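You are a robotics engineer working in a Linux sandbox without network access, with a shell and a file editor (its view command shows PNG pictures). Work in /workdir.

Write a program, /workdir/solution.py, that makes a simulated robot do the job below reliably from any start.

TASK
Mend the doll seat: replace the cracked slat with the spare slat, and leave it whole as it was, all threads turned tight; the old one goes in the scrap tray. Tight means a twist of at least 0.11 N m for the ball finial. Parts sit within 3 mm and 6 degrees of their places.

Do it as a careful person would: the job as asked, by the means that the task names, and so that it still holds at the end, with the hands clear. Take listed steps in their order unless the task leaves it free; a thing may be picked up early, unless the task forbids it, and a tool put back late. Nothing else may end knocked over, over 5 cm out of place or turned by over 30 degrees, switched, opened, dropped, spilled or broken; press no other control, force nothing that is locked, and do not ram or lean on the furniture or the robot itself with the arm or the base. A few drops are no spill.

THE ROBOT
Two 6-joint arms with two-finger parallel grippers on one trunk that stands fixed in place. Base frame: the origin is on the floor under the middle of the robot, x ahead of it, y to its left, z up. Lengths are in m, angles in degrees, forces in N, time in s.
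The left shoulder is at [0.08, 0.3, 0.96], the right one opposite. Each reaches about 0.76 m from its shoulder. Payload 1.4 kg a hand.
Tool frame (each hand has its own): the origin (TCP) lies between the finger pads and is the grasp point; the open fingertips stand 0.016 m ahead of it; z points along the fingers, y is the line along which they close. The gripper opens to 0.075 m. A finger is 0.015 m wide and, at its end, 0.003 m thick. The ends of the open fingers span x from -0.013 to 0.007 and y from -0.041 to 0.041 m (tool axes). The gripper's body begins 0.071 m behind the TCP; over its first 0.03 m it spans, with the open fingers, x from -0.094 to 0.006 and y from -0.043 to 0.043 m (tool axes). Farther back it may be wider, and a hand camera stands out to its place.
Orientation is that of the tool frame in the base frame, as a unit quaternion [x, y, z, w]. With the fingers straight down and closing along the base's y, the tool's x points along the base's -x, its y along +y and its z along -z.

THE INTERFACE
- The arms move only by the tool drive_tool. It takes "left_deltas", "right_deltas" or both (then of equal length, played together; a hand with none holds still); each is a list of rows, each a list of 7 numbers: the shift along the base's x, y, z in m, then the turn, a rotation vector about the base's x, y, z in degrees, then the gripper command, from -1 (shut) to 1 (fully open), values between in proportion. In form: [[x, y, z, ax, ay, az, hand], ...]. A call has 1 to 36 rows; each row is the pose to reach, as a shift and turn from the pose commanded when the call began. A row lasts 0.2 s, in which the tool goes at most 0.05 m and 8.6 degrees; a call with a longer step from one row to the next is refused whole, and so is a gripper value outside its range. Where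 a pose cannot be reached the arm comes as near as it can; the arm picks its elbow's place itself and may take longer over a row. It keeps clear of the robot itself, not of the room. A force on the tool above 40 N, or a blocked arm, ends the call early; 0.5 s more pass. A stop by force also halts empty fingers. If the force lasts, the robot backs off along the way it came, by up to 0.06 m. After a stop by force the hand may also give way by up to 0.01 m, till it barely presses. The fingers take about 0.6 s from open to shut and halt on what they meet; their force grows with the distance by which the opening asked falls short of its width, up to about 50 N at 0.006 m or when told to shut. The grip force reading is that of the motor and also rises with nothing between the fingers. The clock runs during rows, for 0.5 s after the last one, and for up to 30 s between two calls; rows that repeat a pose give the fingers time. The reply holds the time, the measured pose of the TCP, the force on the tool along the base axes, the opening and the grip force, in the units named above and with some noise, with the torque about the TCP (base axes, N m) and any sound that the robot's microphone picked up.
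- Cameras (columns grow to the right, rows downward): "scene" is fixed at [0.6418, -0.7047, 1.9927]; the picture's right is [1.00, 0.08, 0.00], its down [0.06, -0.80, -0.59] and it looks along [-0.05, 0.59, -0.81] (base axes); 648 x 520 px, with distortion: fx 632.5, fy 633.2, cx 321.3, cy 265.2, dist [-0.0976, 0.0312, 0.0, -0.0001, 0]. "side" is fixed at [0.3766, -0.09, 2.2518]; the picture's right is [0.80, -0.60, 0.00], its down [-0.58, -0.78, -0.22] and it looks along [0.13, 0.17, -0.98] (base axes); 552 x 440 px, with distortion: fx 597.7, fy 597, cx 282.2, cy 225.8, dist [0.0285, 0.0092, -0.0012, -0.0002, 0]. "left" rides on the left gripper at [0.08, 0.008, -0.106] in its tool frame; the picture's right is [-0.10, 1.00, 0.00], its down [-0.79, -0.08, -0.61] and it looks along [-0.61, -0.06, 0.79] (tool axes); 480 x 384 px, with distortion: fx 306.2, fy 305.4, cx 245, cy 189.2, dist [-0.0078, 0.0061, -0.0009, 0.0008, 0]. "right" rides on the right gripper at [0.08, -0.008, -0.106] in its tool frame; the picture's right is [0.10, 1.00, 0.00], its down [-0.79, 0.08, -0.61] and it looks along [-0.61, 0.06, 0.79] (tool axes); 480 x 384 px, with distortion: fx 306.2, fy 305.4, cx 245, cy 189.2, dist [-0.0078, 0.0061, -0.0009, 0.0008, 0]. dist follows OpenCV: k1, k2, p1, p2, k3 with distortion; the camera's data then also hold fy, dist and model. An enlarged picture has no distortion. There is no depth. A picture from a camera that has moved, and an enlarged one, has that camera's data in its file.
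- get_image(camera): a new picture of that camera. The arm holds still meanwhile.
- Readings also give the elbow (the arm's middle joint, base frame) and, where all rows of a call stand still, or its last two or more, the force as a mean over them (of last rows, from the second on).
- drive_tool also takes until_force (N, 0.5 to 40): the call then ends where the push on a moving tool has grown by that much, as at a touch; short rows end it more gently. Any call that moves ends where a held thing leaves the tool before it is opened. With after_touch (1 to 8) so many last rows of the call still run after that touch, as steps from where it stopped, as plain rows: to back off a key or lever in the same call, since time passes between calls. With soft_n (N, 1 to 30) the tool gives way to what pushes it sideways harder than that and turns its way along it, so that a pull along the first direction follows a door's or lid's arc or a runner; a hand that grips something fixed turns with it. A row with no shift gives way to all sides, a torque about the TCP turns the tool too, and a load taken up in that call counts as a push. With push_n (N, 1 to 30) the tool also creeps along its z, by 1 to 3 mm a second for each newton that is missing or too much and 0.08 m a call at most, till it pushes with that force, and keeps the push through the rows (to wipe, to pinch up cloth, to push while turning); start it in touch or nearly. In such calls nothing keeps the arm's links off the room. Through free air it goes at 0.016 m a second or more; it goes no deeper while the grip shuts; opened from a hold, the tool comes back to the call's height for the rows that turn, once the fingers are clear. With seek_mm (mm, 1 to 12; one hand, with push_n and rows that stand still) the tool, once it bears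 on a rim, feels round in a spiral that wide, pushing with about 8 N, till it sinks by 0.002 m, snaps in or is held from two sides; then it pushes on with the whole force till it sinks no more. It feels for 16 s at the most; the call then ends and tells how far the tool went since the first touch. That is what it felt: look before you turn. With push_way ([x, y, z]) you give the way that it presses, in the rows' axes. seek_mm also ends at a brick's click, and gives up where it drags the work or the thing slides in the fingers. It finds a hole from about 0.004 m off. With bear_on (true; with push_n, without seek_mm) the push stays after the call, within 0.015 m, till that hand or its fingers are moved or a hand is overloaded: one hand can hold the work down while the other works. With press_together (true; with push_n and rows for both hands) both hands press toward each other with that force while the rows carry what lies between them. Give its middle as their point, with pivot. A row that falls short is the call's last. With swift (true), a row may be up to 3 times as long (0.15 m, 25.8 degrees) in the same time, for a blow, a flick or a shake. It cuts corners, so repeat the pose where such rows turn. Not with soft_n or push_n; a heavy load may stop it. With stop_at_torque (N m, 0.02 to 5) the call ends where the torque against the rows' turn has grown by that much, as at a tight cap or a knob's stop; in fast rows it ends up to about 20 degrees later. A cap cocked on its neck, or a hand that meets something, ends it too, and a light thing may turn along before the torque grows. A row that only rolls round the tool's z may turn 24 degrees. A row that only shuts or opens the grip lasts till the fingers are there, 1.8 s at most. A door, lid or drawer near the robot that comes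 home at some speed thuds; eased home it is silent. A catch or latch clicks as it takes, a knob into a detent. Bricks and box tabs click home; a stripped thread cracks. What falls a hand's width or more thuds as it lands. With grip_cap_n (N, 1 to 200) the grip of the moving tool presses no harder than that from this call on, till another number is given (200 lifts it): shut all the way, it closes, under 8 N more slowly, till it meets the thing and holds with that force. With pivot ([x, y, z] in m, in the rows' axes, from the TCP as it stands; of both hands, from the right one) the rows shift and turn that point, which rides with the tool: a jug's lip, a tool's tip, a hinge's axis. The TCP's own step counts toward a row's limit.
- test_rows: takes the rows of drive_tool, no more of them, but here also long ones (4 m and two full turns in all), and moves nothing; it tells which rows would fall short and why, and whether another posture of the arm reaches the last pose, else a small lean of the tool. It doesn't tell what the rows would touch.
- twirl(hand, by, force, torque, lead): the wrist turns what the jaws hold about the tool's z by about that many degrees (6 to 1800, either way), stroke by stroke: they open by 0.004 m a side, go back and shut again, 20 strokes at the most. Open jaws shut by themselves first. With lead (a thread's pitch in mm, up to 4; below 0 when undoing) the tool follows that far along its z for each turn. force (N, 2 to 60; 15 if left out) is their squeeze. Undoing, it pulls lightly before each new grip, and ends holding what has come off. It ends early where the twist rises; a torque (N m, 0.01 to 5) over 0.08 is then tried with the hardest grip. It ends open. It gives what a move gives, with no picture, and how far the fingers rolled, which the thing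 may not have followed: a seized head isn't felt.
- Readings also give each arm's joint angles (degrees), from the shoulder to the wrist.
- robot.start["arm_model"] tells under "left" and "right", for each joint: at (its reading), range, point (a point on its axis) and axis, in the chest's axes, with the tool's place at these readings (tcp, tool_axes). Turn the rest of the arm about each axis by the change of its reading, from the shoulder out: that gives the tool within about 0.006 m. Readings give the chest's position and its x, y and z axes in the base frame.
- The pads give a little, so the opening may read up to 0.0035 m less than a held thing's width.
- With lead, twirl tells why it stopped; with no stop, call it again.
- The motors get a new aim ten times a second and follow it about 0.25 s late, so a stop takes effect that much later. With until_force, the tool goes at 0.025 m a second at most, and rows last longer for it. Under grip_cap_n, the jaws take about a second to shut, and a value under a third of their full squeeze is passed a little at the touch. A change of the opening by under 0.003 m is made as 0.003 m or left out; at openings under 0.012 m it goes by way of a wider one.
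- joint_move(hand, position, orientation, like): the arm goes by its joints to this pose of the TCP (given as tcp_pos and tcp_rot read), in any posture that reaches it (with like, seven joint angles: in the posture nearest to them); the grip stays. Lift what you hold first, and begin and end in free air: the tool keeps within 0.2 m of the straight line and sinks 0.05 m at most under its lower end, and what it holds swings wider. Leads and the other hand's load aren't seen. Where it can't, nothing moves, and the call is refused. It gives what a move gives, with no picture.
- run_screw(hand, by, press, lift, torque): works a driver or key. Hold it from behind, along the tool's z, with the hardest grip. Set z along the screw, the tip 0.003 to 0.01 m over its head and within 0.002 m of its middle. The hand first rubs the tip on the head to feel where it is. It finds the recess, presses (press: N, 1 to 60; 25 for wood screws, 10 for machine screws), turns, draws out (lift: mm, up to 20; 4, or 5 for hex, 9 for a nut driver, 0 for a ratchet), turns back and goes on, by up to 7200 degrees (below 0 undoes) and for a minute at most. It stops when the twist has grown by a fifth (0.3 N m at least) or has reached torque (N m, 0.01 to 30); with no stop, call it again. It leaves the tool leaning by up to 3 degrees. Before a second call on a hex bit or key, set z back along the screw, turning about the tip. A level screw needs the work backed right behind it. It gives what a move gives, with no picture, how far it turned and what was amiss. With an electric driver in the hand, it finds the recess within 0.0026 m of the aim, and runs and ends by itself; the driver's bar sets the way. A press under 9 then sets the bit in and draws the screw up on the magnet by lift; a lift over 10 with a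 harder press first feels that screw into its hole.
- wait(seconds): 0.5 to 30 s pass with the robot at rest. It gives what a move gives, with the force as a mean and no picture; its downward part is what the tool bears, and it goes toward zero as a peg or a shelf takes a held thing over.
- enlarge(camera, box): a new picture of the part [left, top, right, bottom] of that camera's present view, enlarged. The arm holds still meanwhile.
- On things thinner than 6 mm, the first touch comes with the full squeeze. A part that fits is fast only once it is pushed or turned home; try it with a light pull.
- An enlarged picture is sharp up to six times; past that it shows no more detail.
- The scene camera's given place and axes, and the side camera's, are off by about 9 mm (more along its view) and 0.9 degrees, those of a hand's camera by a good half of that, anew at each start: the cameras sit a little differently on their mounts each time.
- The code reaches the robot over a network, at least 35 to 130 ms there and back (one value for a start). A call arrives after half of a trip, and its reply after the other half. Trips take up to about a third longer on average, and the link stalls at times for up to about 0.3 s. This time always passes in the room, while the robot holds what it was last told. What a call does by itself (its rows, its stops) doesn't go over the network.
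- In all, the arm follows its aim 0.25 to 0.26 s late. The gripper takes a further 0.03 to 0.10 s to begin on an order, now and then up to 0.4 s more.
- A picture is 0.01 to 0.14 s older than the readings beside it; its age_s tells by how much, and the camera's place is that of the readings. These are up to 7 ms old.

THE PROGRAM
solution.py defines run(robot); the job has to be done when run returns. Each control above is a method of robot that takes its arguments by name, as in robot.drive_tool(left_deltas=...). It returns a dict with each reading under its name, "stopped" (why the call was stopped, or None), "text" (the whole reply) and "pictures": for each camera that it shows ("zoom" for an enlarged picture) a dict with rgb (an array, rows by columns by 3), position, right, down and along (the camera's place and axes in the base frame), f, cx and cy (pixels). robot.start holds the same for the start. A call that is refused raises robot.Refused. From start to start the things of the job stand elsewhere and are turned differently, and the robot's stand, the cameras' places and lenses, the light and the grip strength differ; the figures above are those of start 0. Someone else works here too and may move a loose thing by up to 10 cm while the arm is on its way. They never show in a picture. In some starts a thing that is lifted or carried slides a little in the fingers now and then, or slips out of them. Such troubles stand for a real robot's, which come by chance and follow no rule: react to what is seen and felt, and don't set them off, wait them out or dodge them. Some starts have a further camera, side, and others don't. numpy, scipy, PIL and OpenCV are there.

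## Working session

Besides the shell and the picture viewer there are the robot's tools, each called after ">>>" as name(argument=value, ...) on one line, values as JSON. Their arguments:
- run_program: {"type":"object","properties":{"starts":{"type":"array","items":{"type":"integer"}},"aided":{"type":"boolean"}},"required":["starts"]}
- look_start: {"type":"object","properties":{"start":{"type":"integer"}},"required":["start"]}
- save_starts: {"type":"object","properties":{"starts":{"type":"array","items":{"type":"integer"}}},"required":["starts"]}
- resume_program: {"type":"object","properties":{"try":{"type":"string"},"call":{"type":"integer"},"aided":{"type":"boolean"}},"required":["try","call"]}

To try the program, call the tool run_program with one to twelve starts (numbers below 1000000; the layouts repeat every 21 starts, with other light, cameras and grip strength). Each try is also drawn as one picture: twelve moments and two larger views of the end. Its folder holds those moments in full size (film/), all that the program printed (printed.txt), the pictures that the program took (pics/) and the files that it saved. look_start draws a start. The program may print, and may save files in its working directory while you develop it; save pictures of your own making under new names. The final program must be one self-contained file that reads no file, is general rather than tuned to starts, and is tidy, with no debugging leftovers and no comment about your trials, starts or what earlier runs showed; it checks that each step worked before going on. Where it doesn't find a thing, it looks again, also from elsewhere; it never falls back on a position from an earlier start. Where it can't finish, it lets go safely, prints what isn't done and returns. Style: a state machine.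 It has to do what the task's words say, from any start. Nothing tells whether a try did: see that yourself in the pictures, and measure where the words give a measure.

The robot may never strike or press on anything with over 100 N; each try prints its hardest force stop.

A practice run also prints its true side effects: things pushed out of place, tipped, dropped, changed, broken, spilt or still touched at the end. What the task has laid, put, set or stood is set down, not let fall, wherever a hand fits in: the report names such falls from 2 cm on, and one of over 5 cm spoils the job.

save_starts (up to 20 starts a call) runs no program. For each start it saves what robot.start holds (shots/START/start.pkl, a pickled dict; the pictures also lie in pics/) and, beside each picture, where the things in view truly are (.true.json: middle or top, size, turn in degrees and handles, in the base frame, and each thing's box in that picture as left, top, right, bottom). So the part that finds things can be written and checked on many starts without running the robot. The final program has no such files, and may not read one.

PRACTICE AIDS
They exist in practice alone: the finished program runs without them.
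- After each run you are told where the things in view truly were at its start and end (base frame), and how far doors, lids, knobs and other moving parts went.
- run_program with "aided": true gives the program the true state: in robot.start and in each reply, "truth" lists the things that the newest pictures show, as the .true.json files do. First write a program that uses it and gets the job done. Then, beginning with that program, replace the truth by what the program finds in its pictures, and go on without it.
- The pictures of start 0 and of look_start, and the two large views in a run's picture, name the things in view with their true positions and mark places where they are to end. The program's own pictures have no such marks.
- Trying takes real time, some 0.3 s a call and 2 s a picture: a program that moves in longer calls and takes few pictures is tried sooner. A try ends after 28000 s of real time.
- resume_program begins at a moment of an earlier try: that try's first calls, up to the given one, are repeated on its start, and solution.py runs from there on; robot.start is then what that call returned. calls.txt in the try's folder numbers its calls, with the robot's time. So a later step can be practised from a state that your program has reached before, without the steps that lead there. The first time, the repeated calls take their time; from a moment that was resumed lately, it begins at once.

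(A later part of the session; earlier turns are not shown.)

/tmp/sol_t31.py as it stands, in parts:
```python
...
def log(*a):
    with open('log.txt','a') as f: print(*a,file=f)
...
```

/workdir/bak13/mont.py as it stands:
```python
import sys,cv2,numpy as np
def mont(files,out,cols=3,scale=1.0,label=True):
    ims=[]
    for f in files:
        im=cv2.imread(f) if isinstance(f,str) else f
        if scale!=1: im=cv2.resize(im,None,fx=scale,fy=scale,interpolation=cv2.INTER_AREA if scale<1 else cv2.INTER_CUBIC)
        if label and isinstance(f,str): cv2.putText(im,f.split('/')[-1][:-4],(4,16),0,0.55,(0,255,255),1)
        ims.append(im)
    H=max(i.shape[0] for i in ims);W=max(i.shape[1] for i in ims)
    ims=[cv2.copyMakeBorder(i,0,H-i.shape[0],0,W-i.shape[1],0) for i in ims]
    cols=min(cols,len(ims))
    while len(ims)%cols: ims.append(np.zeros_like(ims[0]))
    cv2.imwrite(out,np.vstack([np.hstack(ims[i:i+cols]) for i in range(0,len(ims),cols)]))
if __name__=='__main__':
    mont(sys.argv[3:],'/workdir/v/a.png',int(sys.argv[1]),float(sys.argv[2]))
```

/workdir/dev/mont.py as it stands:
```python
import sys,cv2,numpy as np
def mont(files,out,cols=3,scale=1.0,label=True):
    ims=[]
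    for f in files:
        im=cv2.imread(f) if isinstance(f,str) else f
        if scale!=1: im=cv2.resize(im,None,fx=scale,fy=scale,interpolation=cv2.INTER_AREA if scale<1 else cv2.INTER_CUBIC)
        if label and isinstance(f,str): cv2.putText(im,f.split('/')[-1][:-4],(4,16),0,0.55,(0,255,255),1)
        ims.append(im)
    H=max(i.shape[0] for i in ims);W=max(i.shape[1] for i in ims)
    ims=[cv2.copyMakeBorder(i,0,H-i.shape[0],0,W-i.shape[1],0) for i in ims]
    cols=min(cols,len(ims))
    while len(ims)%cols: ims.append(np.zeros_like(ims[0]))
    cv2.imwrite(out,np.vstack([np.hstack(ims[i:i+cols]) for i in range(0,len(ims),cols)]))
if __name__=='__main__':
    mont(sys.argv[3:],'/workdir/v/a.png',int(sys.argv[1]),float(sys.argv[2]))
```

```bash
cd /workdir/runs; grep -v "align\|height" 068_start46/log.txt | awk '/cp .* fetch spare/,0' | cut -c1-230 | head -90; grep "## cp\|TROUBLE\|place" 068_start46/log.txt | cut -c1-150
```

```text
## cp 622 fetch spare slat t=1133.0
1133 fetch by left [-40.     0.    33.   -18.82   0.   179.01]
      look#627 [ 0.1 -0.4  0.5  2.7  1.4 -0.4] seat [455. 148.] 5 seat:26/36 stand:86/93 middle:19/20 topsla:46/47 toprai:31/31 leftfi:11/12 spares:32/32
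      look#629 [ 0.1 -0.4  0.4  3.   1.5 -0.3] seat [455. 148.] 5 stand:83/108 spares:88/88
      look#631 [ 0.1 -0.4  0.4  3.1  1.6 -0.3] seat [455. 148.] 5 stand:88/110 spares:86/101
      look#633 [ 0.  -0.4  0.4  3.1  1.6 -0.3] seat [455. 148.] 5 stand:94/113 spares:31/34
      look#637 [ 0.1 -0.4  0.5  3.   1.5 -0.3] seat [455. 148.] 5 stand:115/143 spares:151/161
## cp 637 park spare slat t=1148.8
   REPLY 638 left hand would fall short row 1, 2, 3, 4 (row 1: joint 6 at its end (1 is at the shoulder); short by 0.139 m and 93.0 degrees; another posture of the arm reaches the last pose)
1149 place [ 40. 160.   0.  -0.   0. 180.]
      look#643 [-0.1 -0.2  0.4  3.1  1.1 -0.3] seat [453. 153.] 8 seat:68/75 stand:34/51 tray:13/13 middle:19/19 topsla:38/41 toprai:54/57 leftfi:8/9 spares:50/52
      look#645 [ 0.  -0.3  0.5  2.8  1.2 -0.3] seat [453. 153.] 9 seat:38/43 stand:52/97 middle:38/41 topsla:74/75 toprai:111/111 spares:58/66
      look#648 [ 0.  -0.5  0.5  2.6  1.3 -0.3] seat [453. 153.] 9 seat:27/31 stand:238/303 middle:139/149 topsla:114/122 toprai:112/113 spares:182/274
      look#650 [ 0.2 -0.1  0.5  2.9  1.4 -0. ] seat [454. 152.] 9 seat:37/41 stand:74/117 middle:35/35 topsla:75/75 toprai:121/123 spares:47/64
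      look#652 [ 0.2 -0.1  0.5  2.9  1.4 -0. ] seat [454. 152.] 10 seat:38/40 stand:98/120 middle:34/34 topsla:77/79 toprai:118/122 spares:55/71
      look#654 [ 0.2 -0.1  0.5  3.   1.4 -0. ] seat [454. 153.] 10 seat:39/41 stand:75/119 middle:35/36 topsla:75/76 toprai:122/124 spares:39/43
      look#656 [ 0.2 -0.1  0.5  2.9  1.4 -0. ] seat [454. 153.] 10 seat:39/41 stand:76/120 middle:35/35 topsla:75/75 toprai:119/121 spares:46/52
      look#658 [ 0.2 -0.1  0.5  2.9  1.4  0. ] seat [454. 152.] 10 seat:38/41 stand:102/124 middle:34/35 topsla:75/76 toprai:117/122 spares:52/67
      look#660 [ 0.1 -0.2  0.5  2.9  1.4 -0.1] seat [454. 152.] 10 seat:46/48 stand:102/127 middle:32/32 topsla:71/71 toprai:119/121 spares:30/33
1186 sink 0.4 of 6.0
      look#663 [ 0.1 -0.2  0.5  2.8  1.2 -0.1] seat [454. 152.] 10 seat:48/51 stand:81/125 middle:31/33 topsla:70/72 toprai:122/123 spares:51/63
1187 down [13.09  4.53 20.68  0.39  0.98 -0.32]
TROUBLE 1187.1 park Trouble('something is in the way of the spare slat') ['park', 'set_down']
## cp 663 recover  t=1187.1
## cp 668 park spare slat t=1196.6
   REPLY 669 left hand would fall short row 1, 2, 3, 4 (row 1: joint 6 at its end (1 is at the shoulder); short by 0.127 m and 114.0 degrees; another posture of the arm reaches the last pose)
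   REPLY 672 left hand would fall short row 1, 2, 3, 4 (row 1: joint 6 at its end (1 is at the shoulder); short by 0.145 m and 115.0 degrees; another posture of the arm reaches the last pose)
1197 place [  0. 160.   0.  -0.   0. 180.]
      look#677 [-0.  -0.3  0.5  3.   1.3 -0. ] seat [454. 153.] 7 seat:89/110 stand:29/52 tray:21/24 middle:18/19 topsla:36/37 toprai:48/50 leftfi:11/12 spares:63/67
      look#679 [ 0.1 -0.3  0.5  3.2  1.4 -0.1] seat [455. 151.] 7 seat:45/47 stand:60/95 middle:67/68 topsla:92/93 toprai:114/115 spares:58/66
      look#682 [-0.  -0.5  0.4  3.   1.4  0. ] seat [455. 151.] 7 seat:44/44 stand:225/312 middle:255/259 topsla:163/166 toprai:113/114 spares:209/291
      look#684 [ 0.2 -0.4  0.4  3.1  1.3  0.4] seat [455. 150.] 7 seat:63/66 stand:82/118 middle:61/63 topsla:82/84 toprai:113/117 spares:33/35
1216 sink 0.7 of 5.9
      look#687 [ 0.1 -0.4  0.4  3.1  1.1  0.4] seat [455. 150.] 7 seat:59/63 stand:80/119 middle:60/62 topsla:83/86 toprai:115/119 spares:34/36
1217 down [12.63  6.01 22.36  0.55  1.23  0.35]
TROUBLE 1216.7 park Trouble('something is in the way of the spare slat') ['park', 'set_down']
## cp 687 recover  t=1216.7
## cp 692 park spare slat t=1223.9
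1224 place [  0. 160.   0.   0.   0.   0.]
      look#704 [ 0.1 -0.9  0.5  3.2  0.7  0.3] seat [455. 150.] 7 stand:25/43 middle:23/24 toprai:8/8 rightf:7/7 spares:34/36
      look#706 [ 0.1 -0.8  0.7  3.1  0.5  0.2] seat [455. 150.] 7 stand:84/100 middle:79/83 topsla:45/48 toprai:126/128 spares:52/64
      look#709 [ 0.1 -0.9  0.6  3.1  0.6  0.2] seat [455. 150.] 7 stand:360/365 middle:267/278 topsla:106/112 toprai:127/127 spares:148/154
      look#711 [ 0.2 -0.9  0.6  3.1  0.4 -0. ] seat [455. 150.] 7 stand:90/109 middle:83/85 topsla:50/53 toprai:133/133 spares:42/42
      look#713 [ 0.2 -0.8  0.6  3.1  0.3 -0.1] seat [455. 150.] 7 stand:104/108 middle:81/83 topsla:52/54 toprai:135/137 spares:40/41
      look#715 [ 0.2 -0.8  0.7  3.2  0.1 -0.1] seat [455. 150.] 7 stand:101/108 middle:86/89 topsla:50/53 toprai:138/139 spares:32/33
      look#717 [ 0.1 -0.8  0.7  3.2  0.3 -0.3] seat [455. 150.] 7 stand:109/111 middle:85/89 topsla:50/52 toprai:138/138 spares:30/32
      look#719 [ 0.1 -0.8  0.7  3.1  0.4 -0.3] seat [455. 150.] 7 stand:112/114 middle:86/89 topsla:52/54 toprai:135/138 spares:32/32
      look#721 [ 0.  -0.9  0.7  3.1  0.3 -0.3] seat [455. 150.] 7 stand:111/112 middle:84/88 topsla:53/55 toprai:138/139 spares:29/31
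      look#723 [-0.  -0.8  0.8  3.2  0.4 -0.4] seat [455. 150.] 7 stand:109/112 middle:90/91 topsla:52/54 toprai:136/140 spares:31/32
      look#725 [ 0.  -0.8  0.8  3.2  0.3 -0.3] seat [455. 150.] 7 stand:110/114 middle:89/91 topsla:49/52 toprai:137/137 rightf:4/5 spares:32/33
1258 sink 1.5 of 5.3
      look#728 [ 0.1 -0.9  0.7  3.   0.4 -0.4] seat [455. 150.] 7 stand:110/113 middle:86/89 topsla:49/50 toprai:137/140 rightf:4/4 spares:31/32
1259 down [ 7.79  7.67 17.44 -0.99  0.44  0.28]
TROUBLE 1258.8 park Trouble('something is in the way of the spare slat') ['park', 'set_down']
## cp 728 recover  t=1258.8
## cp 733 park spare slat t=1266.0
   REPLY 735 left hand would fall short row 1, 2, 3, 4 (row 1: joint 6 at its end (1 is at the shoulder); short by 0.16 m and 162.0 degrees; another posture of the arm reaches the last pose)
   REPLY 736 left hand would fall short row 1, 2, 3, 4 (row 1: joint 6 at its end (1 is at the shoulder); short by 0.164 m and 161.0 degrees; another posture of the arm reaches the last pose)
   REPLY 737 left hand would fall short row 1, 2, 3, 4 (row 1: joint 6 at its end (1 is at the shoulder); short by 0.163 m and 162.0 degrees; another posture of the arm reaches the last pose)
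   REPLY 738 left hand would fall short row 1, 2, 3, 4 (row 1: joint 6 at its end (1 is at the shoulder); short by 0.166 m and 161.0 degrees; another posture of the arm reaches the last pose)
   REPLY 740 left hand would fall short row 1, 2, 3, 4 (row 1: joint 6 at its end (1 is at the shoulder); short by 0.16 m and 162.0 degrees; another posture of the arm reaches the last pose)
   REPLY 741 left hand would fall short row 1, 2, 3, 4 (row 1: joint 6 at its end (1 is at the shoulder); short by 0.164 m and 161.0 degrees; another posture of the arm reaches the last pose)
   REPLY 742 left hand would fall short row 1, 2, 3, 4 (row 1: joint 6 at its end (1 is at the shoulder); short by 0.163 m and 162.0 degrees; another posture of the arm reaches the last pose)
   REPLY 743 left hand would fall short row 1, 2, 3, 4 (row 1: joint 6 at its end (1 is at the shoulder); short by 0.166 m and 161.0 degrees; another posture of the arm reaches the last pose)
   REPLY 745 left hand would fall short row 1, 2, 3, 4 (row 1: joint 6 at its end (1 is at the shoulder); short by 0.149 m and 161.0 degrees; another posture of the arm reaches the last pose)
   REPLY 746 left hand would fall short row 1, 2, 3, 4 (row 1: joint 6 at its end (1 is at the shoulder); short by 0.152 m and 161.0 degrees; another posture of the arm reaches the last pose)
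   REPLY 747 left hand would fall short row 1, 2, 3, 4 (row 1: joint 6 at its end (1 is at the shoulder); short by 0.152 m and 161.0 degrees; another posture of the arm reaches the last pose)
   REPLY 748 left hand would fall short row 1, 2, 3, 4 (row 1: joint 6 at its end (1 is at the shoulder); short by 0.154 m and 161.0 degrees; another posture of the arm reaches the last pose)
   REPLY 750 left hand would fall short row 1, 2, 3, 4 (row 1: joint 6 at its end (1 is at the shoulder); short by 0.149 m and 161.0 degrees; another posture of the arm reaches the last pose)
   REPLY 751 left hand would fall short row 1, 2, 3, 4 (row 1: joint 6 at its end (1 is at the shoulder); short by 0.152 m and 161.0 degrees; another posture of the arm reaches the last pose)
   REPLY 752 left hand would fall short row 1, 2, 3, 4 (row 1: joint 6 at its end (1 is at the shoulder); short by 0.152 m and 161.0 degrees; another posture of the arm reaches the last pose)
   REPLY 753 left hand would fall short row 1, 2, 3, 4 (row 1: joint 6 at its end (1 is at the shoulder); short by 0.154 m and 161.0 degrees; another posture of the arm reaches the last pose)
TROUBLE 1266.0 park Trouble('there is no room for the spare slat') ['park']
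## cp 753 recover  t=1266.0
## cp 758 park spare slat t=1276.1
   REPLY 760 left hand would fall short row 1, 2, 3, 4 (row 1: joint 6 at its end (1 is at the shoulder); short by 0.16 m and 162.0 degrees; another posture of the arm reaches the last pose)
   REPLY 761 left hand would fall short row 1, 2, 3, 4 (row 1: joint 6 at its end (1 is at the shoulder); short by 0.164 m and 161.0 degrees; another posture of the arm reaches the last pose)
   REPLY 762 left hand would fall short row 1, 2, 3, 4 (row 1: joint 6 at its end (1 is at the shoulder); short by 0.163 m and 162.0 degrees; another posture of the arm reaches the last pose)
   REPLY 763 left hand would fall short row 1, 2, 3, 4 (row 1: joint 6 at its end (1 is at the shoulder); short by 0.166 m and 161.0 degrees; another posture of the arm reaches the last pose)
   REPLY 765 left hand would fall short row 1, 2, 3, 4 (row 1: joint 6 at its end (1 is at the shoulder); short by 0.16 m and 162.0 degrees; another posture of the arm reaches the last pose)
   REPLY 766 left hand would fall short row 1, 2, 3, 4 (row 1: joint 6 at its end (1 is at the shoulder); short by 0.164 m and 161.0 degrees; another posture of the arm reaches the last pose)
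   REPLY 767 left hand would fall short row 1, 2, 3, 4 (row 1: joint 6 at its end (1 is at the shoulder); short by 0.163 m and 162.0 degrees; another posture of the arm reaches the last pose)
   REPLY 768 left hand would fall short row 1, 2, 3, 4 (row 1: joint 6 at its end (1 is at the shoulder); short by 0.166 m and 161.0 degrees; another posture of the arm reaches the last pose)
   REPLY 770 left hand would fall short row 1, 2, 3, 4 (row 1: joint 6 at its end (1 is at the shoulder); short by 0.149 m and 161.0 degrees; another posture of the arm reaches the last pose)
   REPLY 771 left hand would fall short row 1, 2, 3, 4 (row 1: joint 6 at its end (1 is at the shoulder); short by 0.152 m and 161.0 degrees; another posture of the arm reaches the last pose)
   REPLY 772 left hand would fall short row 1, 2, 3, 4 (row 1: joint 6 at its end (1 is at the shoulder); short by 0.152 m and 161.0 degrees; another posture of the arm reaches the last pose)
   REPLY 773 left hand would fall short row 1, 2, 3, 4 (row 1: joint 6 at its end (1 is at the shoulder); short by 0.154 m and 161.0 degrees; another posture of the arm reaches the last pose)
   REPLY 775 left hand would fall short row 1, 2, 3, 4 (row 1: joint 6 at its end (1 is at the shoulder); short by 0.149 m and 161.0 degrees; another posture of the arm reaches the last pose)
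   REPLY 776 left hand would fall short row 1, 2, 3, 4 (row 1: joint 6 at its end (1 is at the shoulder); short by 0.152 m and 161.0 degrees; another posture of the arm reaches the last pose)
   REPLY 777 left hand would fall short row 1, 2, 3, 4 (row 1: joint 6 at its end (1 is at the shoulder); short by 0.152 m and 161.0 degrees; another posture of the arm reaches the last pose)
## cp 0 search slat stand t=0.0
## cp 34 shots t=50.9
## cp 34 find_crack  t=50.9
## cp 39 draw_near  t=88.1
## cp 39 remove right finial t=88.1
## cp 156 park right finial t=345.0
345 place [-30.   310.     0.    -0.02  -0.11  27.12]
## cp 176 remove left finial t=367.5
## cp 342 park left finial t=681.8
682 place [180.   190.     0.     0.01  -0.11  -5.58]
## cp 361 remove top rail t=703.2
## cp 380 park top rail t=725.7
726 place [ 40. 245.   0.   0.   0.   0.]
## cp 401 remove top slat t=760.3
## cp 422 park top slat t=788.4
788 place [ 40. 200.   0.   0.   0.   0.]
## cp 443 remove middle slat t=824.6
## cp 465 park middle slat t=854.3
854 place [ 40. 160.  -0.   0.   0.   0.]
TROUBLE 867.0 park Missing('the slat stand is not to be seen') ['park', 'set_down', 'travel', 'look', 'look']
## cp 472 recover  t=867.0
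## cp 477 search slat stand t=876.9
## cp 530 shots t=962.8
## cp 530 park middle slat t=962.8
963 place [-20. 127.   9.   0.   0.   0.]
## cp 558 remove cracked slat t=1013.8
## cp 583 hand_over cracked slat t=1047.3
## cp 605 scrap cracked slat t=1079.3
1079 tray place [-14.2    4.82   0.     0.     0.    -3.75] 0.0185
## cp 622 fetch spare slat t=1133.0
## cp 637 park spare slat t=1148.8
1149 place [ 40. 160.   0.  -0.   0. 180.]
TROUBLE 1187.1 park Trouble('something is in the way of the spare slat') ['park', 'set_down']
## cp 663 recover  t=1187.1
## cp 668 park spare slat t=1196.6
1197 place [  0. 160.   0.  -0.   0. 180.]
TROUBLE 1216.7 park Trouble('something is in the way of the spare slat') ['park', 'set_down']
## cp 687 recover  t=1216.7
## cp 692 park spare slat t=1223.9
1224 place [  0. 160.   0.   0.   0.   0.]
TROUBLE 1258.8 park Trouble('something is in the way of the spare slat') ['park', 'set_down']
## cp 728 recover  t=1258.8
## cp 733 park spare slat t=1266.0
TROUBLE 1266.0 park Trouble('there is no room for the spare slat') ['park']
## cp 753 recover  t=1266.0
## cp 758 park spare slat t=1276.1
TROUBLE 1276.1 park Trouble('there is no room for the spare slat') ['park']
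## cp 778 recover  t=1276.1
TROUBLE 1292.7 park Trouble('there is no room for the spare slat') ['park']
## cp 833 end t=1341.6
```

```bash
cd /workdir/dev; cat fm.py; grep -n "look#" ../runs/068_start46/log.txt | awk -F'look#' '{split($2,a," "); if (a[1]>=465 && a[1]<=560) print "look#" $2}' | cut -c1-200; python3 fm.py 068_start46 3 470 472 637 645 663 687 706 725 728
```

```text
# fm.py run cols frames...  (first 480 px of each frame unless suffixed +)
import sys,cv2,glob;sys.path.insert(0,'/workdir/dev')
from mont import mont
ims=[]
for n in sys.argv[3:]:
    im=cv2.imread(f'/workdir/runs/{sys.argv[1]}/f{int(n.strip("+")):04d}.jpg')
    for k in range(im.shape[1]//480 if n.endswith('+') else 1):
        i=im[:,480*k:480*k+480].copy();cv2.putText(i,n,(4,16),0,.55,(0,255,255),1);ims.append(i)
mont(ims,'/workdir/v/a.png',int(sys.argv[2]))
look#465 [-0.3 -0.2  0.6  2.6  0.6 -0.4] seat [456. 153.] 7 seat:108/116 tray:96/99 cracke:9/9 middle:33/34 leftfi:15/18
look#470 [-0.4 -0.1  0.9  2.9  0.7 -0.4] seat [455. 153.] 8 seat:94/115 stand:32/71 tray:22/25 cracke:22/29 middle:44/47 topsla:30/33 toprai:42/44 leftfi:12/12 spares:20/20
look#472 [-0.4 -0.1  0.9  2.9  0.7 -0.4] seat [456. 152.] 7 seat:51/54 stand:41/99 middle:42/44 topsla:96/99 toprai:105/108
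look#541 [-0.5 -0.2  1.   2.9  0.8 -0.9] seat [453. 152.] 7 seat:61/77 stand:76/112 tray:5/7 cracke:11/13 middle:42/46 topsla:48/48 toprai:55/56 leftfi:13/13 spares:27/29
look#543 [-0.5 -0.3  0.8  2.9  1.  -0.7] seat [454. 151.] 8 seat:20/22 stand:57/87 middle:45/47 topsla:73/77 toprai:73/75 spares:23/23
look#546 [-0.6 -0.4  0.7  2.8  1.  -0.6] seat [454. 152.] 8 seat:18/20 stand:94/157 middle:116/123 topsla:74/75 toprai:75/76 leftfi:5/5 spares:19/22
look#548 [-0.5 -0.4  0.8  3.   1.2 -0.6] seat [454. 152.] 8 seat:13/13 stand:22/51 middle:26/29 topsla:63/68 toprai:88/91 spares:14/17
look#550 [-0.6 -0.4  0.8  2.9  1.1 -0.7] seat [454. 152.] 8 seat:14/14 stand:39/70 middle:28/29 topsla:66/73 toprai:77/77 spares:19/21
look#555 [-0.8 -0.4  0.9  3.   1.2 -0.5] seat [454. 152.] 8 seat:10/11 stand:42/72 middle:25/25 topsla:69/75 toprai:66/67 spares:16/19
look#558 [-0.7 -0.4  0.7  2.9  1.2 -0.5] seat [454. 152.] 8 seat:0/9 stand:70/116 middle:71/80 topsla:55/57 toprai:87/90 spares:21/24
```

View /workdir/v/a.png

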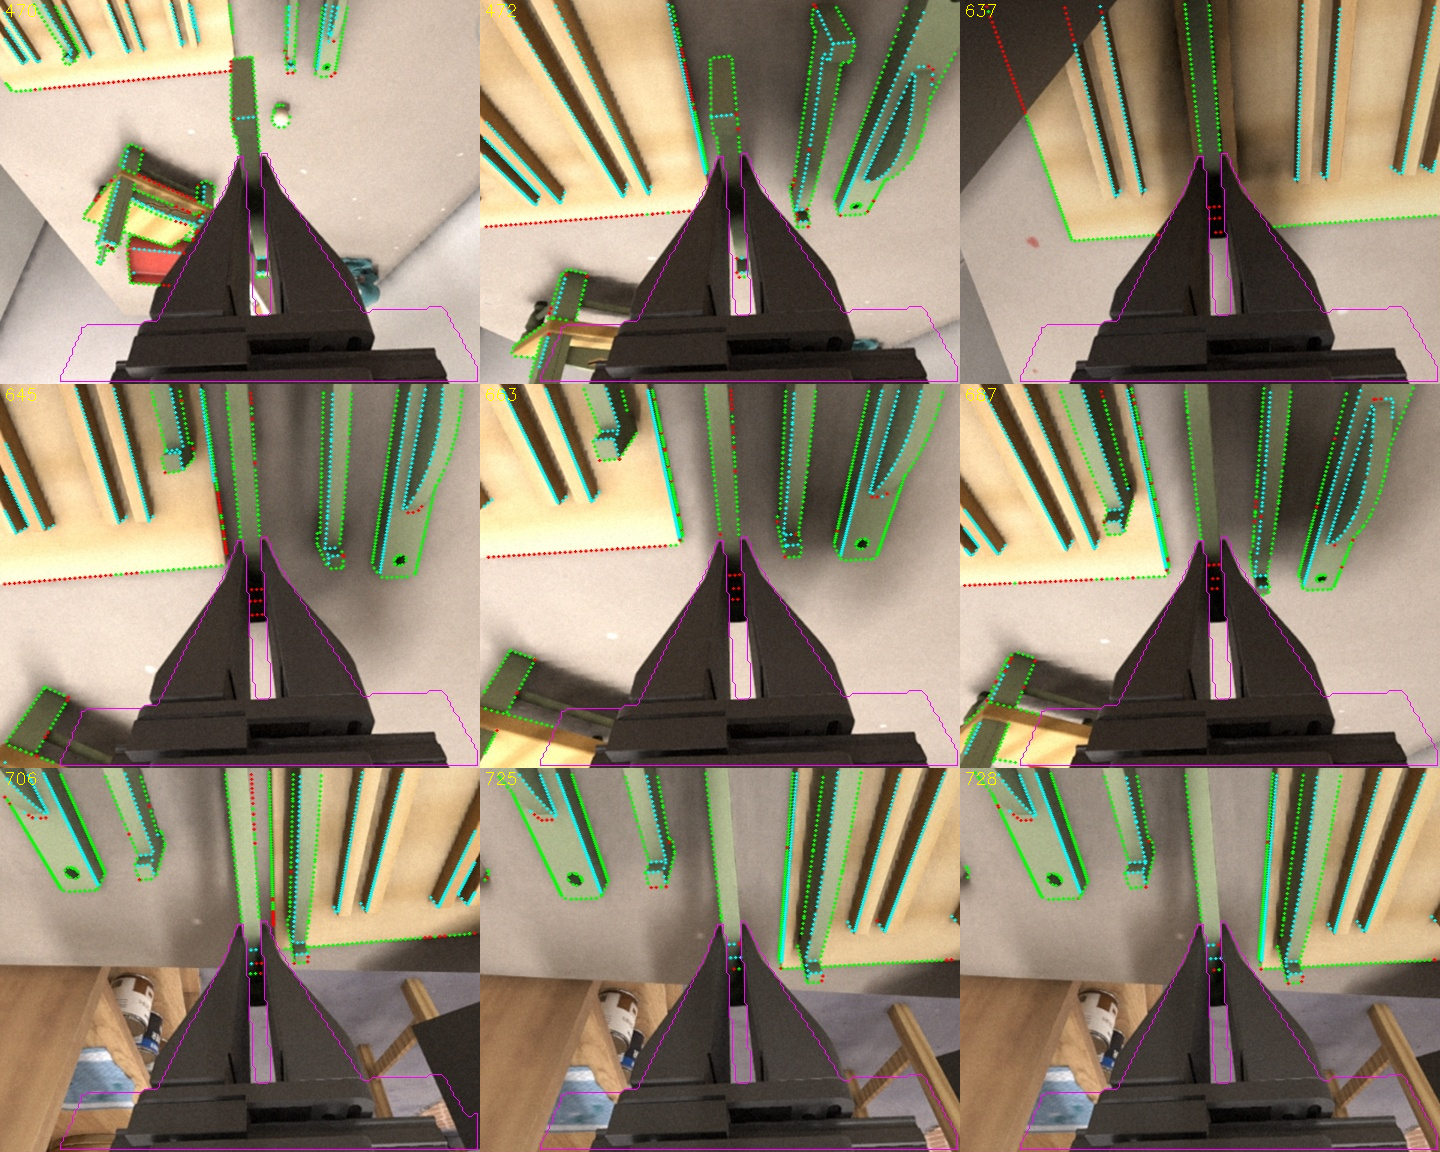

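```bash
cd /workdir/runs; cat > ../dev/t63.py <<'E'
import glob,re,sys
rows=[]
for f in sorted(glob.glob('06[38]_start*/log.txt')):
    tag='';cur=[]
    for l in open(f):
        if l.startswith('## cp'): tag=' '.join(l.split()[3:-1])
        m=re.match(r'\d+ sink (\S+) of (\S+)',l)
        if m: cur.append((float(m[1]),float(m[2])))
        elif cur and 'look#' not in l:
            z=re.findall(r'-?\d+\.\d*',l)
            if 'down' in l: rows.append((cur[0][1],[c[0] for c in cur],z[2],tag,f[:11]))
            cur=[]
for r in sorted(rows):
    if r[0]<9 or r[1][0]<.55*r[0] or float(r[2])>8: print(*r)
print(len(rows))
E
python3 ../dev/t63.py
```

```text
1.7 [1.5, 1.4, 1.2, 0.5, -0.0] 0.71 park right finial 063_start42
2.5 [3.1, 3.5, 0.3] 1. park left finial 063_start39
3.5 [3.5, 2.4, 0.5] 0.24 park middle slat 068_start46
3.7 [1.9, 0.3] 2.98 park left finial 063_start43
4.1 [4.6, 3.8, 2.3, 0.4] -7.39 park spare slat 063_start37
4.1 [5.3, 1.4, 0.1] 0.61 park left finial 063_start37
4.1 [5.8, 0.9] 0.48 park left finial 063_start40
4.1 [6.5, 0.5] 1.15 park left finial 063_start3/
4.2 [5.0, 3.6, 0.3] 0.27 park left finial 063_start38
4.3 [2.8, 0.4] 1.33 park left finial 063_start42
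4.5 [4.0, 2.3, 0.6] 1.11 recover 063_start39
4.6 [3.8, 2.9, -0.0] 1.22 park right finial 063_start39
4.6 [4.2, 3.7, 0.1] 1.29 park right finial 063_start36
4.6 [5.3, 0.9] 1.18 park left finial 063_start11
4.7 [4.7, 3.7, 4.5, 2.3, -0.2] -1.65 park spare slat 068_start51
4.8 [3.9, 0.2] 1.27 park left finial 063_start36
4.9 [5.1, 3.4, 0.6] 0.3 park right finial 063_start37
5.1 [5.4, 4.2, 4.4, 1.8, 0.2] 1.52 park middle slat 068_start51
5.2 [4.1, 3.4, 0.3] 1.47 park right finial 063_start40
5.2 [4.6, 4.1, 3.3, 0.3] -1.34 park spare slat 063_start43
5.3 [1.0] 10.25 park spare slat 063_start42
5.3 [1.5] 17.44 park spare slat 068_start46
5.3 [3.3, 1.2] 6.62 park spare slat 068_start55
5.3 [5.3, 3.4, 0.3] 0.49 park right finial 063_start11
5.4 [4.1, 0.2] 3.92 park spare slat 068_start50
5.5 [5.3, 0.7] 0.52 park right finial 063_start43
5.7 [5.1, 1.9, 1.3] 2.53 park spare slat 068_start47
5.8 [4.2, 3.1, 0.4] 5.01 park right finial 063_start38
5.9 [0.7] 22.36 park spare slat 068_start46
5.9 [5.6, 1.2] 0.32 park left finial 063_start12
6.0 [0.4] 20.68 park spare slat 068_start46
6.0 [3.3, 4.7, 1.9, 0.3] -2.06 park spare slat 068_start49
6.1 [6.5, 6.5, 2.7, 0.2] 2.23 park middle slat 063_start39
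6.2 [4.8, 4.6, 0.0] 4.34 park spare slat 068_start52
6.3 [7.3, 5.1, 4.8, 1.6] -1.1 park top slat 068_start46
6.5 [4.7, 5.0, 2.1, 0.1] -1.28 park spare slat 063_start11
6.6 [6.8, 6.3, 3.7, 0.1] 2.26 park middle slat 063_start43
6.7 [6.4, 6.5, 6.2, 0.8] 0.82 park middle slat 063_start37
6.7 [6.9, 7.7, 4.8, 0.3] 0.15 park top slat 068_start51
6.8 [2.2, 0.2] 1.23 park left finial 063_start41
6.8 [6.9, 6.3, 6.3, 1.8] 0.25 park middle slat 068_start47
7.0 [5.4, 6.5, 6.0, 2.0] 0.79 park middle slat 068_start50
7.1 [7.2, 6.3, 5.2, 1.0] 0.92 park middle slat 063_start42
7.2 [4.6, 0.2] 4.37 park spare slat 068_start53
7.2 [5.9, 7.0, 4.6, 0.4] 1.57 park top slat 063_start39
7.2 [6.3, 6.5, 6.1, 2.2] -1.43 park top slat 063_start43
7.2 [8.1, 0.5] -0.15 park left finial 063_start20
7.4 [8.0, 6.8, 1.3] 2.13 park middle slat 068_start55
7.5 [7.3, 6.0, 4.1, 2.1] 0.48 park top rail 068_start51
7.6 [5.5, 0.5] 1.12 park right finial 068_start54
7.6 [7.6, 6.5, 6.4, 0.4] -0.6 park top slat 063_start37
7.7 [6.0, 2.2] 0.54 park right finial 063_start3/
7.7 [8.2, 8.0, 1.4] 1.77 park middle slat 068_start49
7.9 [6.1, 6.9, 4.3, 0.2] 1.68 park top slat 068_start47
7.9 [7.6, 6.4, 1.8] 1.71 park middle slat 063_start11
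8.0 [7.1, 6.9, 3.0, 0.3] 1.76 park top rail 068_start46
8.1 [6.8, 7.8, 4.6, 0.3] 1.05 park middle slat 068_start53
8.2 [5.6, 8.5, 6.3, -0.0] 0.65 park middle slat 068_start52
8.4 [7.2, 0.6] 0.51 park right finial 063_start12
8.4 [7.4, 7.7, 4.0, 0.3] -0.58 park top slat 068_start50
8.5 [7.4, 0.5] 0.76 park right finial 063_start20
8.6 [6.6, 8.0, 4.6, 0.7] -0.04 park top slat 063_start42
8.7 [6.7, 7.9, 3.1, 0.2] 2.03 park top slat 068_start49
8.7 [7.5, 8.0, 3.0, 0.3] 1.06 park top rail 063_start43
8.8 [8.0, 8.2, 4.9, 0.4] -0.97 park top slat 068_start55
8.9 [8.2, 5.8, 1.4] 4.89 park top rail 063_start39
10.5 [7.9, 0.3] 14.59 park right finial 068_start51
10.9 [10.5, 4.5, 2.4] 8.43 park top rail 063_start42
11.8 [9.8, 1.2] 8.59 park top slat 063_start36
11.9 [6.0, 5.1, 7.6, 4.5, 0.2] 1.2 park right finial 068_start55
12.4 [11.2, 2.1] 12.65 park top rail 063_start11
13.0 [10.9, 4.3, 0.9] 8.54 park top rail 063_start40
13.5 [12.5, 0.6] 8.75 park left finial 068_start53
14.0 [11.1, 5.9, 1.0] 9.08 park top rail 063_start12
14.3 [10.8, 2.0] 9.78 park right finial 068_start45
139
```

```bash
cd /workdir/dev; cat p3_vision.py
```

```text
# ---------------------------------------------------------------- pictures and pose fitting

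class Body:
    """A frame, with or without a shape, whose pose in its parent is known up to sigma."""

    def __init__(self, local, shape=(), parent=None, sigma=None):
        self.shape = shape
        self.place(local, parent, sigma)

    def place(self, local, parent=None, sigma=None):
        self.local, self.expected, self.parent, self.sigma = local, local, parent, sigma

    @property
    def world(self):
        return self.local if self.parent is None else self.parent.world @ self.local

    def lineage(self):
        return [self] + (self.parent.lineage() if self.parent else [])


def clearance(movers, obstacles, least=0.04):
    """The narrowest gap between two sets of bodies, if it is under least."""
    for mover in movers:
        for obstacle in obstacles:
            there = inverse(obstacle.world) @ mover.world
            back = inverse(there)
            for one in mover.shape:
                centre = carry(there, one.centre)
                for other in obstacle.shape:
                    if other.distance(centre) < one.radius + least:
                        least = min(least, other.distance(carry(there, one.rim)).min(),
                                    one.distance(carry(back, other.rim)).min())
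    return least


def ramp(values, low, high):
    return np.clip((values - low) / (high - low), 0, 1)


def chroma(rgb):
    logs = np.log(rgb + 8)
    return np.stack([logs[..., 1] - logs[..., 0], logs[..., 1] - logs[..., 2]], -1)


class View:
    """One picture without its distortion, its material maps and the camera that took it."""

    def __init__(self, picture, camera, neutral=None, screens=()):
        self.camera, self.screens = camera, list(screens)
        self.focal = np.array([picture["f"], picture.get("fy", picture["f"])])
        self.middle = np.array([picture["cx"], picture["cy"]]) - 0.5
        self.rgb = np.asarray(picture["rgb"], np.float32)
        self.size = np.array(self.rgb.shape[1::-1])
        if "dist" in picture:
            matrix = np.diag([*self.focal, 1.0])
            matrix[:2, 2] = self.middle
            maps = cv2.initUndistortRectifyMap(matrix, np.array(picture["dist"], float), None, matrix,
                                               tuple(self.size), cv2.CV_32FC1)
            self.rgb = cv2.remap(self.rgb, *maps, cv2.INTER_CUBIC, borderMode=cv2.BORDER_REPLICATE).clip(0, 255)
        smooth = cv2.GaussianBlur(self.rgb, (0, 0), 0.9)
        colour = chroma(smooth)
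        self.neutral = self.table_colour(smooth, colour) if neutral is None else neutral
        cool, yellow = np.moveaxis(colour - self.neutral, -1, 0)
        green, lit = cool + 0.55 * yellow, ramp(smooth[..., 1], 10, 20)
        self.maps = {GREEN: ramp(green, 0.10, 0.15) * ramp(yellow, 0.04, 0.11) * ramp(smooth[..., 0], 245, 230) * lit,
                     RED: ramp(green, -0.2, -0.32) * lit}
        plain = 1 - np.maximum(self.maps[GREEN], self.maps[RED])
        self.maps[WOOD] = plain * ramp(yellow, 0.07, 0.13) * ramp(green, -0.13, -0.07) * lit
        self.maps[IVORY] = plain * np.maximum(ramp(yellow, 0.33, 0.26), ramp(green, 0.05, 0.02)) * lit
        self.maps[STEEL], self.maps[HOLE] = plain, np.ones_like(plain)

    @staticmethod
    def table_colour(rgb, colour):
        """The commonest chroma among the fairly bright, greyish pixels."""
        grey = (rgb.max(2) < 245) & (rgb[..., 1] > 0.6 * np.percentile(rgb[..., 1], 70))
        grey &= (np.abs(colour[..., 0] + 0.07) < 0.13) & (np.abs(colour[..., 1] - 0.08) < 0.16)
        if grey.sum() < 100:
            return np.array([-0.07, 0.08])
        samples = colour[grey][::5]
        mode = np.median(samples, 0)
        for _ in range(5):
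            weights = np.exp(-((samples - mode) ** 2).sum(1) / (2 * 0.025 ** 2)) + 1e-9
            mode = weights @ samples / weights.sum()
        return mode

    def project(self, points):
        local = carry(inverse(self.camera.world), points)
        return local[..., :2] / np.maximum(local[..., 2:], 1e-3) * self.focal + self.middle

    def rays(self, pixels):
        local = np.c_[(np.atleast_2d(pixels) - self.middle) / self.focal, np.ones(len(np.atleast_2d(pixels)))]
        return local / np.linalg.norm(local, axis=1, keepdims=True) @ self.camera.world[:3, :3].T

    def contains(self, pixels, border=0):
        return ((pixels >= border) & (pixels <= self.size - 1 - border)).all(-1)

    def shows(self, point):
        return bool(self.contains(self.project(point)))

    def box(self, point, zoom):
        """The part of the picture round this point that is to be enlarged."""
        half = self.size / 2 / zoom
        middle = np.clip(self.project(point), half, self.size - half)
        return [*(middle - half), *(middle + half)]

    def cast(self, bodies, pixels):
        """Distance, material and normal of what these pixels should show."""
        rays = self.rays(pixels)
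        reach, material, normal = np.full(len(rays), np.inf), np.zeros(len(rays), int), np.zeros((len(rays), 3))
        for body in list(bodies) + self.screens:
            frame = body.world
            origin, local = carry(inverse(frame), self.camera.world[:3, 3]), rays @ frame[:3, :3]
            for solid in body.shape:
                distance, face = solid.hit(origin, local)
                nearer = distance < reach
                reach[nearer], material[nearer] = distance[nearer], solid.material
                normal[nearer] = face[nearer] @ frame[:3, :3].T
        return reach, material, normal


def read_image(image, pixels):
    return cv2.remap(image, pixels.astype(np.float32), None, cv2.INTER_LINEAR, borderMode=cv2.BORDER_REPLICATE)


class Outline:
    """Points on those edges of one body that a view should show, and where it does show them."""

    SPACING = 5.0
    STEP = 0.5

    def __init__(self, view, body, bodies, creases):
        self.view, self.body = view, body
        frame, eye = body.world, view.camera.world[:3, 3]
        edges = np.concatenate([solid.edges for solid in body.shape])
        sight = carry(inverse(frame), eye) - edges[:, 0]
        facing = np.einsum("ij,ikj->ik", sight, edges[:, 2:]) > 0
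        sharp = np.einsum("ij,ij->i", edges[:, 2], edges[:, 3]) < 0.6
        depth = carry(inverse(view.camera.world) @ frame, edges[:, :2])[..., 2]
        edges = edges[((facing.sum(1) == 1) | (facing.all(1) & sharp)) & (depth.min(1) > 0.02)]
        ends = view.project(carry(frame, edges[:, :2]))
        lengths = np.linalg.norm(ends[:, 1] - ends[:, 0], axis=1) + 1e-9
        walked = np.cumsum(lengths)
        marks = np.arange(self.SPACING / 2, lengths.sum(), self.SPACING)
        index = np.searchsorted(walked, marks)
        part = 1 - (walked[index] - marks) / lengths[index]
        points = edges[index, 0] + part[:, None] * (edges[index, 1] - edges[index, 0])
        pixels = view.project(carry(frame, points))
        keep = view.contains(pixels, 4)
        index, points, pixels = index[keep], points[keep], pixels[keep]
        self.count = 0
        if not len(points):
            return
        along = (ends[index, 1] - ends[index, 0]) / lengths[index, None]
        across = along[:, ::-1] * [-1, 1]
        sides = np.concatenate([pixels + k * across for k in (-0.2, 0.2, -2.0, 2.0, -4.0, 4.0)])
        reach, material, normal = view.cast(bodies, sides)
        reach, material, normal = reach.reshape(6, -1), material.reshape(6, -1), normal.reshape(6, -1, 3)
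        distance = np.linalg.norm(carry(frame, points) - eye, axis=1)
        keep = (np.abs(reach[:2].min(0) - distance) < 1.5 * MM + 2 * distance / view.focal[0])
        keep &= (material != HAND).all(0) & (material[2] == material[0]) & (material[3] == material[1])
        border = material[0] != material[1]
        bend = np.einsum("ij,ij->i", normal[2], normal[3]) < 0.8
        even = np.einsum("kij,kij->ki", normal[:2], normal[2:4]).min(0) > 0.9
        keep &= border | (creases & bend & even)
        self.points, self.pixels, self.across = points[keep], pixels[keep], across[keep]
        self.materials, self.border, self.count = material[:2, keep], border[keep], int(keep.sum())

    def search(self, reach):
        """Score every place within reach pixels across each edge point."""
        view, pad = self.view, int(2 / self.STEP)
        places = np.arange(-np.ceil(reach) - 2, np.ceil(reach) + 2 + self.STEP / 2, self.STEP)
        line = self.pixels[:, None] + places[:, None] * self.across[:, None]
        along = (self.across[:, ::-1] * [-1, 1])[:, None]

        def profile(image):
            return sum(read_image(image, line + k * along) for k in (-1.6, 0, 1.6)) / 3

        rgb = profile(view.rgb)
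        change = (rgb[:, pad + 1:1 - pad] - rgb[:, pad - 1:-1 - pad]) + 0.5 * (
            rgb[:, pad + 2:2 - pad] - rgb[:, pad - 2:-2 - pad])
        level = (rgb[:, :-2 * pad] + rgb[:, 2 * pad:]).mean(2) / 2 + 15
        grey = change.mean(2, keepdims=True)
        contrast = np.sqrt(grey[..., 0] ** 2 + 2 * ((change - grey) ** 2).mean(2))
        left, right = contrast[:, :-2], contrast[:, 2:]
        centre = contrast[:, 1:-1]
        peak = (centre >= left) & (centre > right)
        nudge = np.where(peak, (left - right) / (2 * np.minimum(left + right - 2 * centre, -1e-6)), 0)
        self.places = places[pad + 1:-pad - 1] + nudge * self.STEP
        strength = centre / level[:, 1:-1]
        fit = np.ones_like(strength)
        maps = {material: profile(view.maps[material]) for material in set(self.materials.ravel()) - {UNKNOWN}}
        for side, part in enumerate((slice(1, -2 * pad - 1), slice(2 * pad + 1, -1))):
            mine, other = self.materials[side], self.materials[1 - side]
            for material, shown in maps.items():
                fit[mine == material] *= 0.04 + 0.96 * shown[mine == material][:, part]
                if material in (GREEN, WOOD, RED):
                    rows = (mine == UNKNOWN) & (other == material)
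                    fit[rows] *= 1 - 0.96 * shown[rows][:, part]
        self.scores = peak * fit * strength ** 2 / (strength ** 2 + 0.1 ** 2) * view.contains(line[:, pad + 1:-pad - 1], 1)

    def pull(self, blur):
        """How far each point is from the edge it most likely belongs to, and how sure that is."""
        now = ((self.view.project(carry(self.body.world, self.points)) - self.pixels) * self.across).sum(1)
        misses = self.places - now[:, None]
        weights = self.scores * np.exp(-0.5 * (misses / blur) ** 2)
        total = weights.sum(1)
        return (weights * misses).sum(1) / (total + 1e-9), total / (total + 0.15)

    def slopes(self, free):
        """Change of each point's place across its edge with each free pose."""
        camera = self.view.camera.world
        world = carry(self.body.world, self.points)
        local = carry(inverse(camera), world)
        scaled = self.across * self.view.focal / local[:, 2:]
        push = np.c_[scaled, -(scaled * local[:, :2]).sum(1) / local[:, 2]] @ camera[:3, :3].T
        result = np.zeros((self.count, 6 * len(free)))
        for sign, chain in ((1, self.body.lineage()), (-1, self.view.camera.lineage())):
            for body in chain:
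                if body in free:
                    frame, at = body.world, 6 * free.index(body)
                    result[:, at:at + 3] += sign * push @ frame[:3, :3]
                    result[:, at + 3:at + 6] += sign * np.cross(world - frame[:3, 3], push) @ frame[:3, :3]
        return result


class Fit:
    """Moves every body and camera that has a sigma until the modelled edges lie on the pictured ones."""

    def __init__(self, views, bodies, blur=8.0):
        self.views, self.bodies = views, bodies
        chains = [b for start in list(bodies) + [v.camera for v in views] for b in start.lineage()]
        self.free = [b for b in dict.fromkeys(chains) if b.sigma is not None]
        while blur > 1.0:
            self.round(blur)
            blur *= 0.55
        self.round(0.8)

    def round(self, blur):
        outlines = [Outline(view, body, self.bodies, blur < 1.7) for view in self.views for body in self.bodies]
        self.outlines = [outline for outline in outlines if outline.count]
        for outline in self.outlines:
            outline.search(2.5 * blur + 1)
        for share in (1.0, 0.85, 0.7, 0.7):
            self.step(blur * share)

    def step(self, blur):
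        trust = np.concatenate([body.sigma ** -2.0 for body in self.free])
        drift = np.concatenate([gap(np.eye(4), inverse(body.expected) @ body.local) for body in self.free])
        matrix, vector = np.diag(trust), -trust * drift
        for outline in self.outlines:
            miss, sure = outline.pull(blur)
            slopes = outline.slopes(self.free)
            weights = sure * np.where(outline.border, 1.0, 0.5) / (0.5 + blur) ** 2
            matrix += slopes.T @ (slopes * weights[:, None])
            vector += slopes.T @ (weights * miss)
        self.covariance = np.linalg.inv(matrix)
        for body, change in zip(self.free, (self.covariance @ vector).reshape(-1, 6)):
            body.local = body.local @ moved(np.eye(4), change)

    def support(self, *bodies):
        """How many of these bodies' expected border points lie on an edge, and how many are expected."""
        found = [outline.pull(1.0)[1][outline.border] > 0.5 for outline in self.outlines if outline.body in bodies]
        found = np.concatenate(found) if found else np.zeros(0)
        return int(found.sum()), len(found)

    def score(self, bodies=None):
        """Edge points found, less those missed; creases count half."""
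        return sum(((outline.pull(1.0)[1] - 0.4) * np.where(outline.border, 1.0, 0.5)).sum()
                   for outline in self.outlines if bodies is None or outline.body in bodies)


CELL = 0.008
AREA = np.stack(np.meshgrid(np.arange(-0.05, 1.05, CELL), np.arange(-0.6, 0.95, CELL), indexing="ij"), -1)


def marks(root, bodies):
    """Points spread through the coloured solids of a group, in its root's frame, by material and height."""
    found = {}
    for body in bodies:
        for solid in body.shape:
            if solid.material in (GREEN, WOOD, RED):
                ranges = zip(solid.points.min(0), solid.points.max(0))
                axes = [np.linspace(a, b, 2 * int((b - a) / 0.018 + 1) + 1)[1::2] for a, b in ranges]
                points = np.stack(np.meshgrid(*axes), -1).reshape(-1, 3)
                frame = pose(root.world[:3, 3] * [0, 0, 1], root.world[:3, :3]) @ inverse(root.world) @ body.world
                for point in carry(frame, points[solid.distance(points) < 2 * MM]):
                    found.setdefault((solid.material, round(point[2] / 0.015) * 0.015), []).append(point[:2])
    return found


def guesses(view, root, bodies, others, allowed, count):
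    """The likeliest allowed poses of a group that keeps its height and its way up, judged by its colours alone."""
    pixels = np.stack(np.meshgrid(*[np.arange(0, size, 4) for size in view.size]), -1)
    known = view.cast(others, pixels.reshape(-1, 2))[1].reshape(pixels.shape[:2])
    coloured = np.maximum(view.maps[GREEN], view.maps[WOOD])
    pad, (rows, columns) = 24, AREA.shape[:2]
    turns = np.arange(0, 360, 10)
    scores = np.zeros((len(turns), rows, columns), np.float32)
    for (material, height), points in marks(root, bodies).items():
        hidden = cv2.dilate(np.isin(known, (material, HAND)).astype(np.float32), np.ones((3, 3)))
        hidden = cv2.resize(hidden, tuple(view.size))
        image = (1.6 * view.maps[material] + 0.4 * coloured * (material != RED) - 1) * (1 - hidden)
        at = view.project(np.dstack([AREA, np.full((rows, columns), height)]))
        layer = np.pad(read_image(cv2.blur(image, (5, 5)), at) * view.contains(at), pad)
        for score, angle in zip(scores, turns):
            for i, j in np.round(np.array(points) @ turn(z=angle)[:2, :2].T / CELL).astype(int) + pad:
                score += layer[i:i + rows, j:j + columns]
    found, scores[:, ~allowed(AREA)] = [], -np.inf
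    for _ in range(count):
        k, i, j = np.unravel_index(scores.argmax(), scores.shape)
        frame = shift(*AREA[i, j], root.world[2, 3]) @ turn(z=turns[k]) @ pose(matrix=root.world[:3, :3])
        found.append((float(scores[k, i, j]), frame))
        scores[np.arange(k - 2, k + 3) % len(turns), max(i - 4, 0):i + 5, max(j - 4, 0):j + 5] = -np.inf
    return found


def ball_guesses(view, others, radius, height, allowed, count):
    """The likeliest allowed places of a pale ball with its middle at this height, judged by its round outline."""
    pixels = np.stack(np.meshgrid(*[np.arange(6, size - 6, 2) for size in view.size]), -1)
    rays, eye = view.rays(pixels.reshape(-1, 2)).reshape(*pixels.shape[:2], 3), view.camera.world[:3, 3]
    middles = eye + rays * (height - eye[2]) / np.minimum(rays[..., 2:], -0.3)
    across = np.cross(rays, view.camera.world[:3, 1])
    across /= np.linalg.norm(across, axis=2, keepdims=True)
    image, steps, pale = np.log(cv2.GaussianBlur(view.rgb, (0, 0), 0.8) + 10), [], []
    for angle in np.arange(16) * np.pi / 8:
        out = radius * (np.cos(angle) * across + np.sin(angle) * np.cross(rays, across))
        inner, outer = view.project(middles + 0.8 * out), view.project(middles + 1.2 * out)
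        steps.append(np.linalg.norm(read_image(image, inner) - read_image(image, outer), axis=2))
        pale.append(read_image(view.maps[IVORY], inner))
    known = view.cast(others, pixels[::2, ::2].reshape(-1, 2))[1].reshape(pixels[::2, ::2].shape[:2])
    hidden = cv2.dilate(np.isin(known, (IVORY, HAND)).astype(np.float32), np.ones((3, 3)))
    scores = np.percentile(steps, 25, axis=0) * np.mean(pale, axis=0) * (1 - cv2.resize(hidden, pixels.shape[1::-1]))
    found, scores[~allowed(middles)] = [], -1
    for _ in range(count):
        row, column = np.unravel_index(scores.argmax(), scores.shape)
        found.append((float(scores[row, column]), middles[row, column]))
        scores[np.linalg.norm(middles - middles[row, column], axis=2) < 2 * radius] = -1
    return found


def blemish(view, slat):
    """How strongly a line across the slat's face stands out."""
    side = np.sign(carry(inverse(slat.world), view.camera.world[:3, 3])[1])
    x, z = np.meshgrid(np.arange(-0.05, 0.05, 0.0005), np.arange(0.011, 0.023, 0.0005))
    points = carry(slat.world, np.dstack([x, np.full_like(x, side * 0.004), z]))
    face = np.log(read_image(cv2.GaussianBlur(view.rgb, (0, 0), 1.2), view.project(points)) + 10)
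    unevenness = np.linalg.norm(face - median_filter(face, (1, 25, 1)), axis=2)
    return float(np.median(unevenness.max(1)))
```

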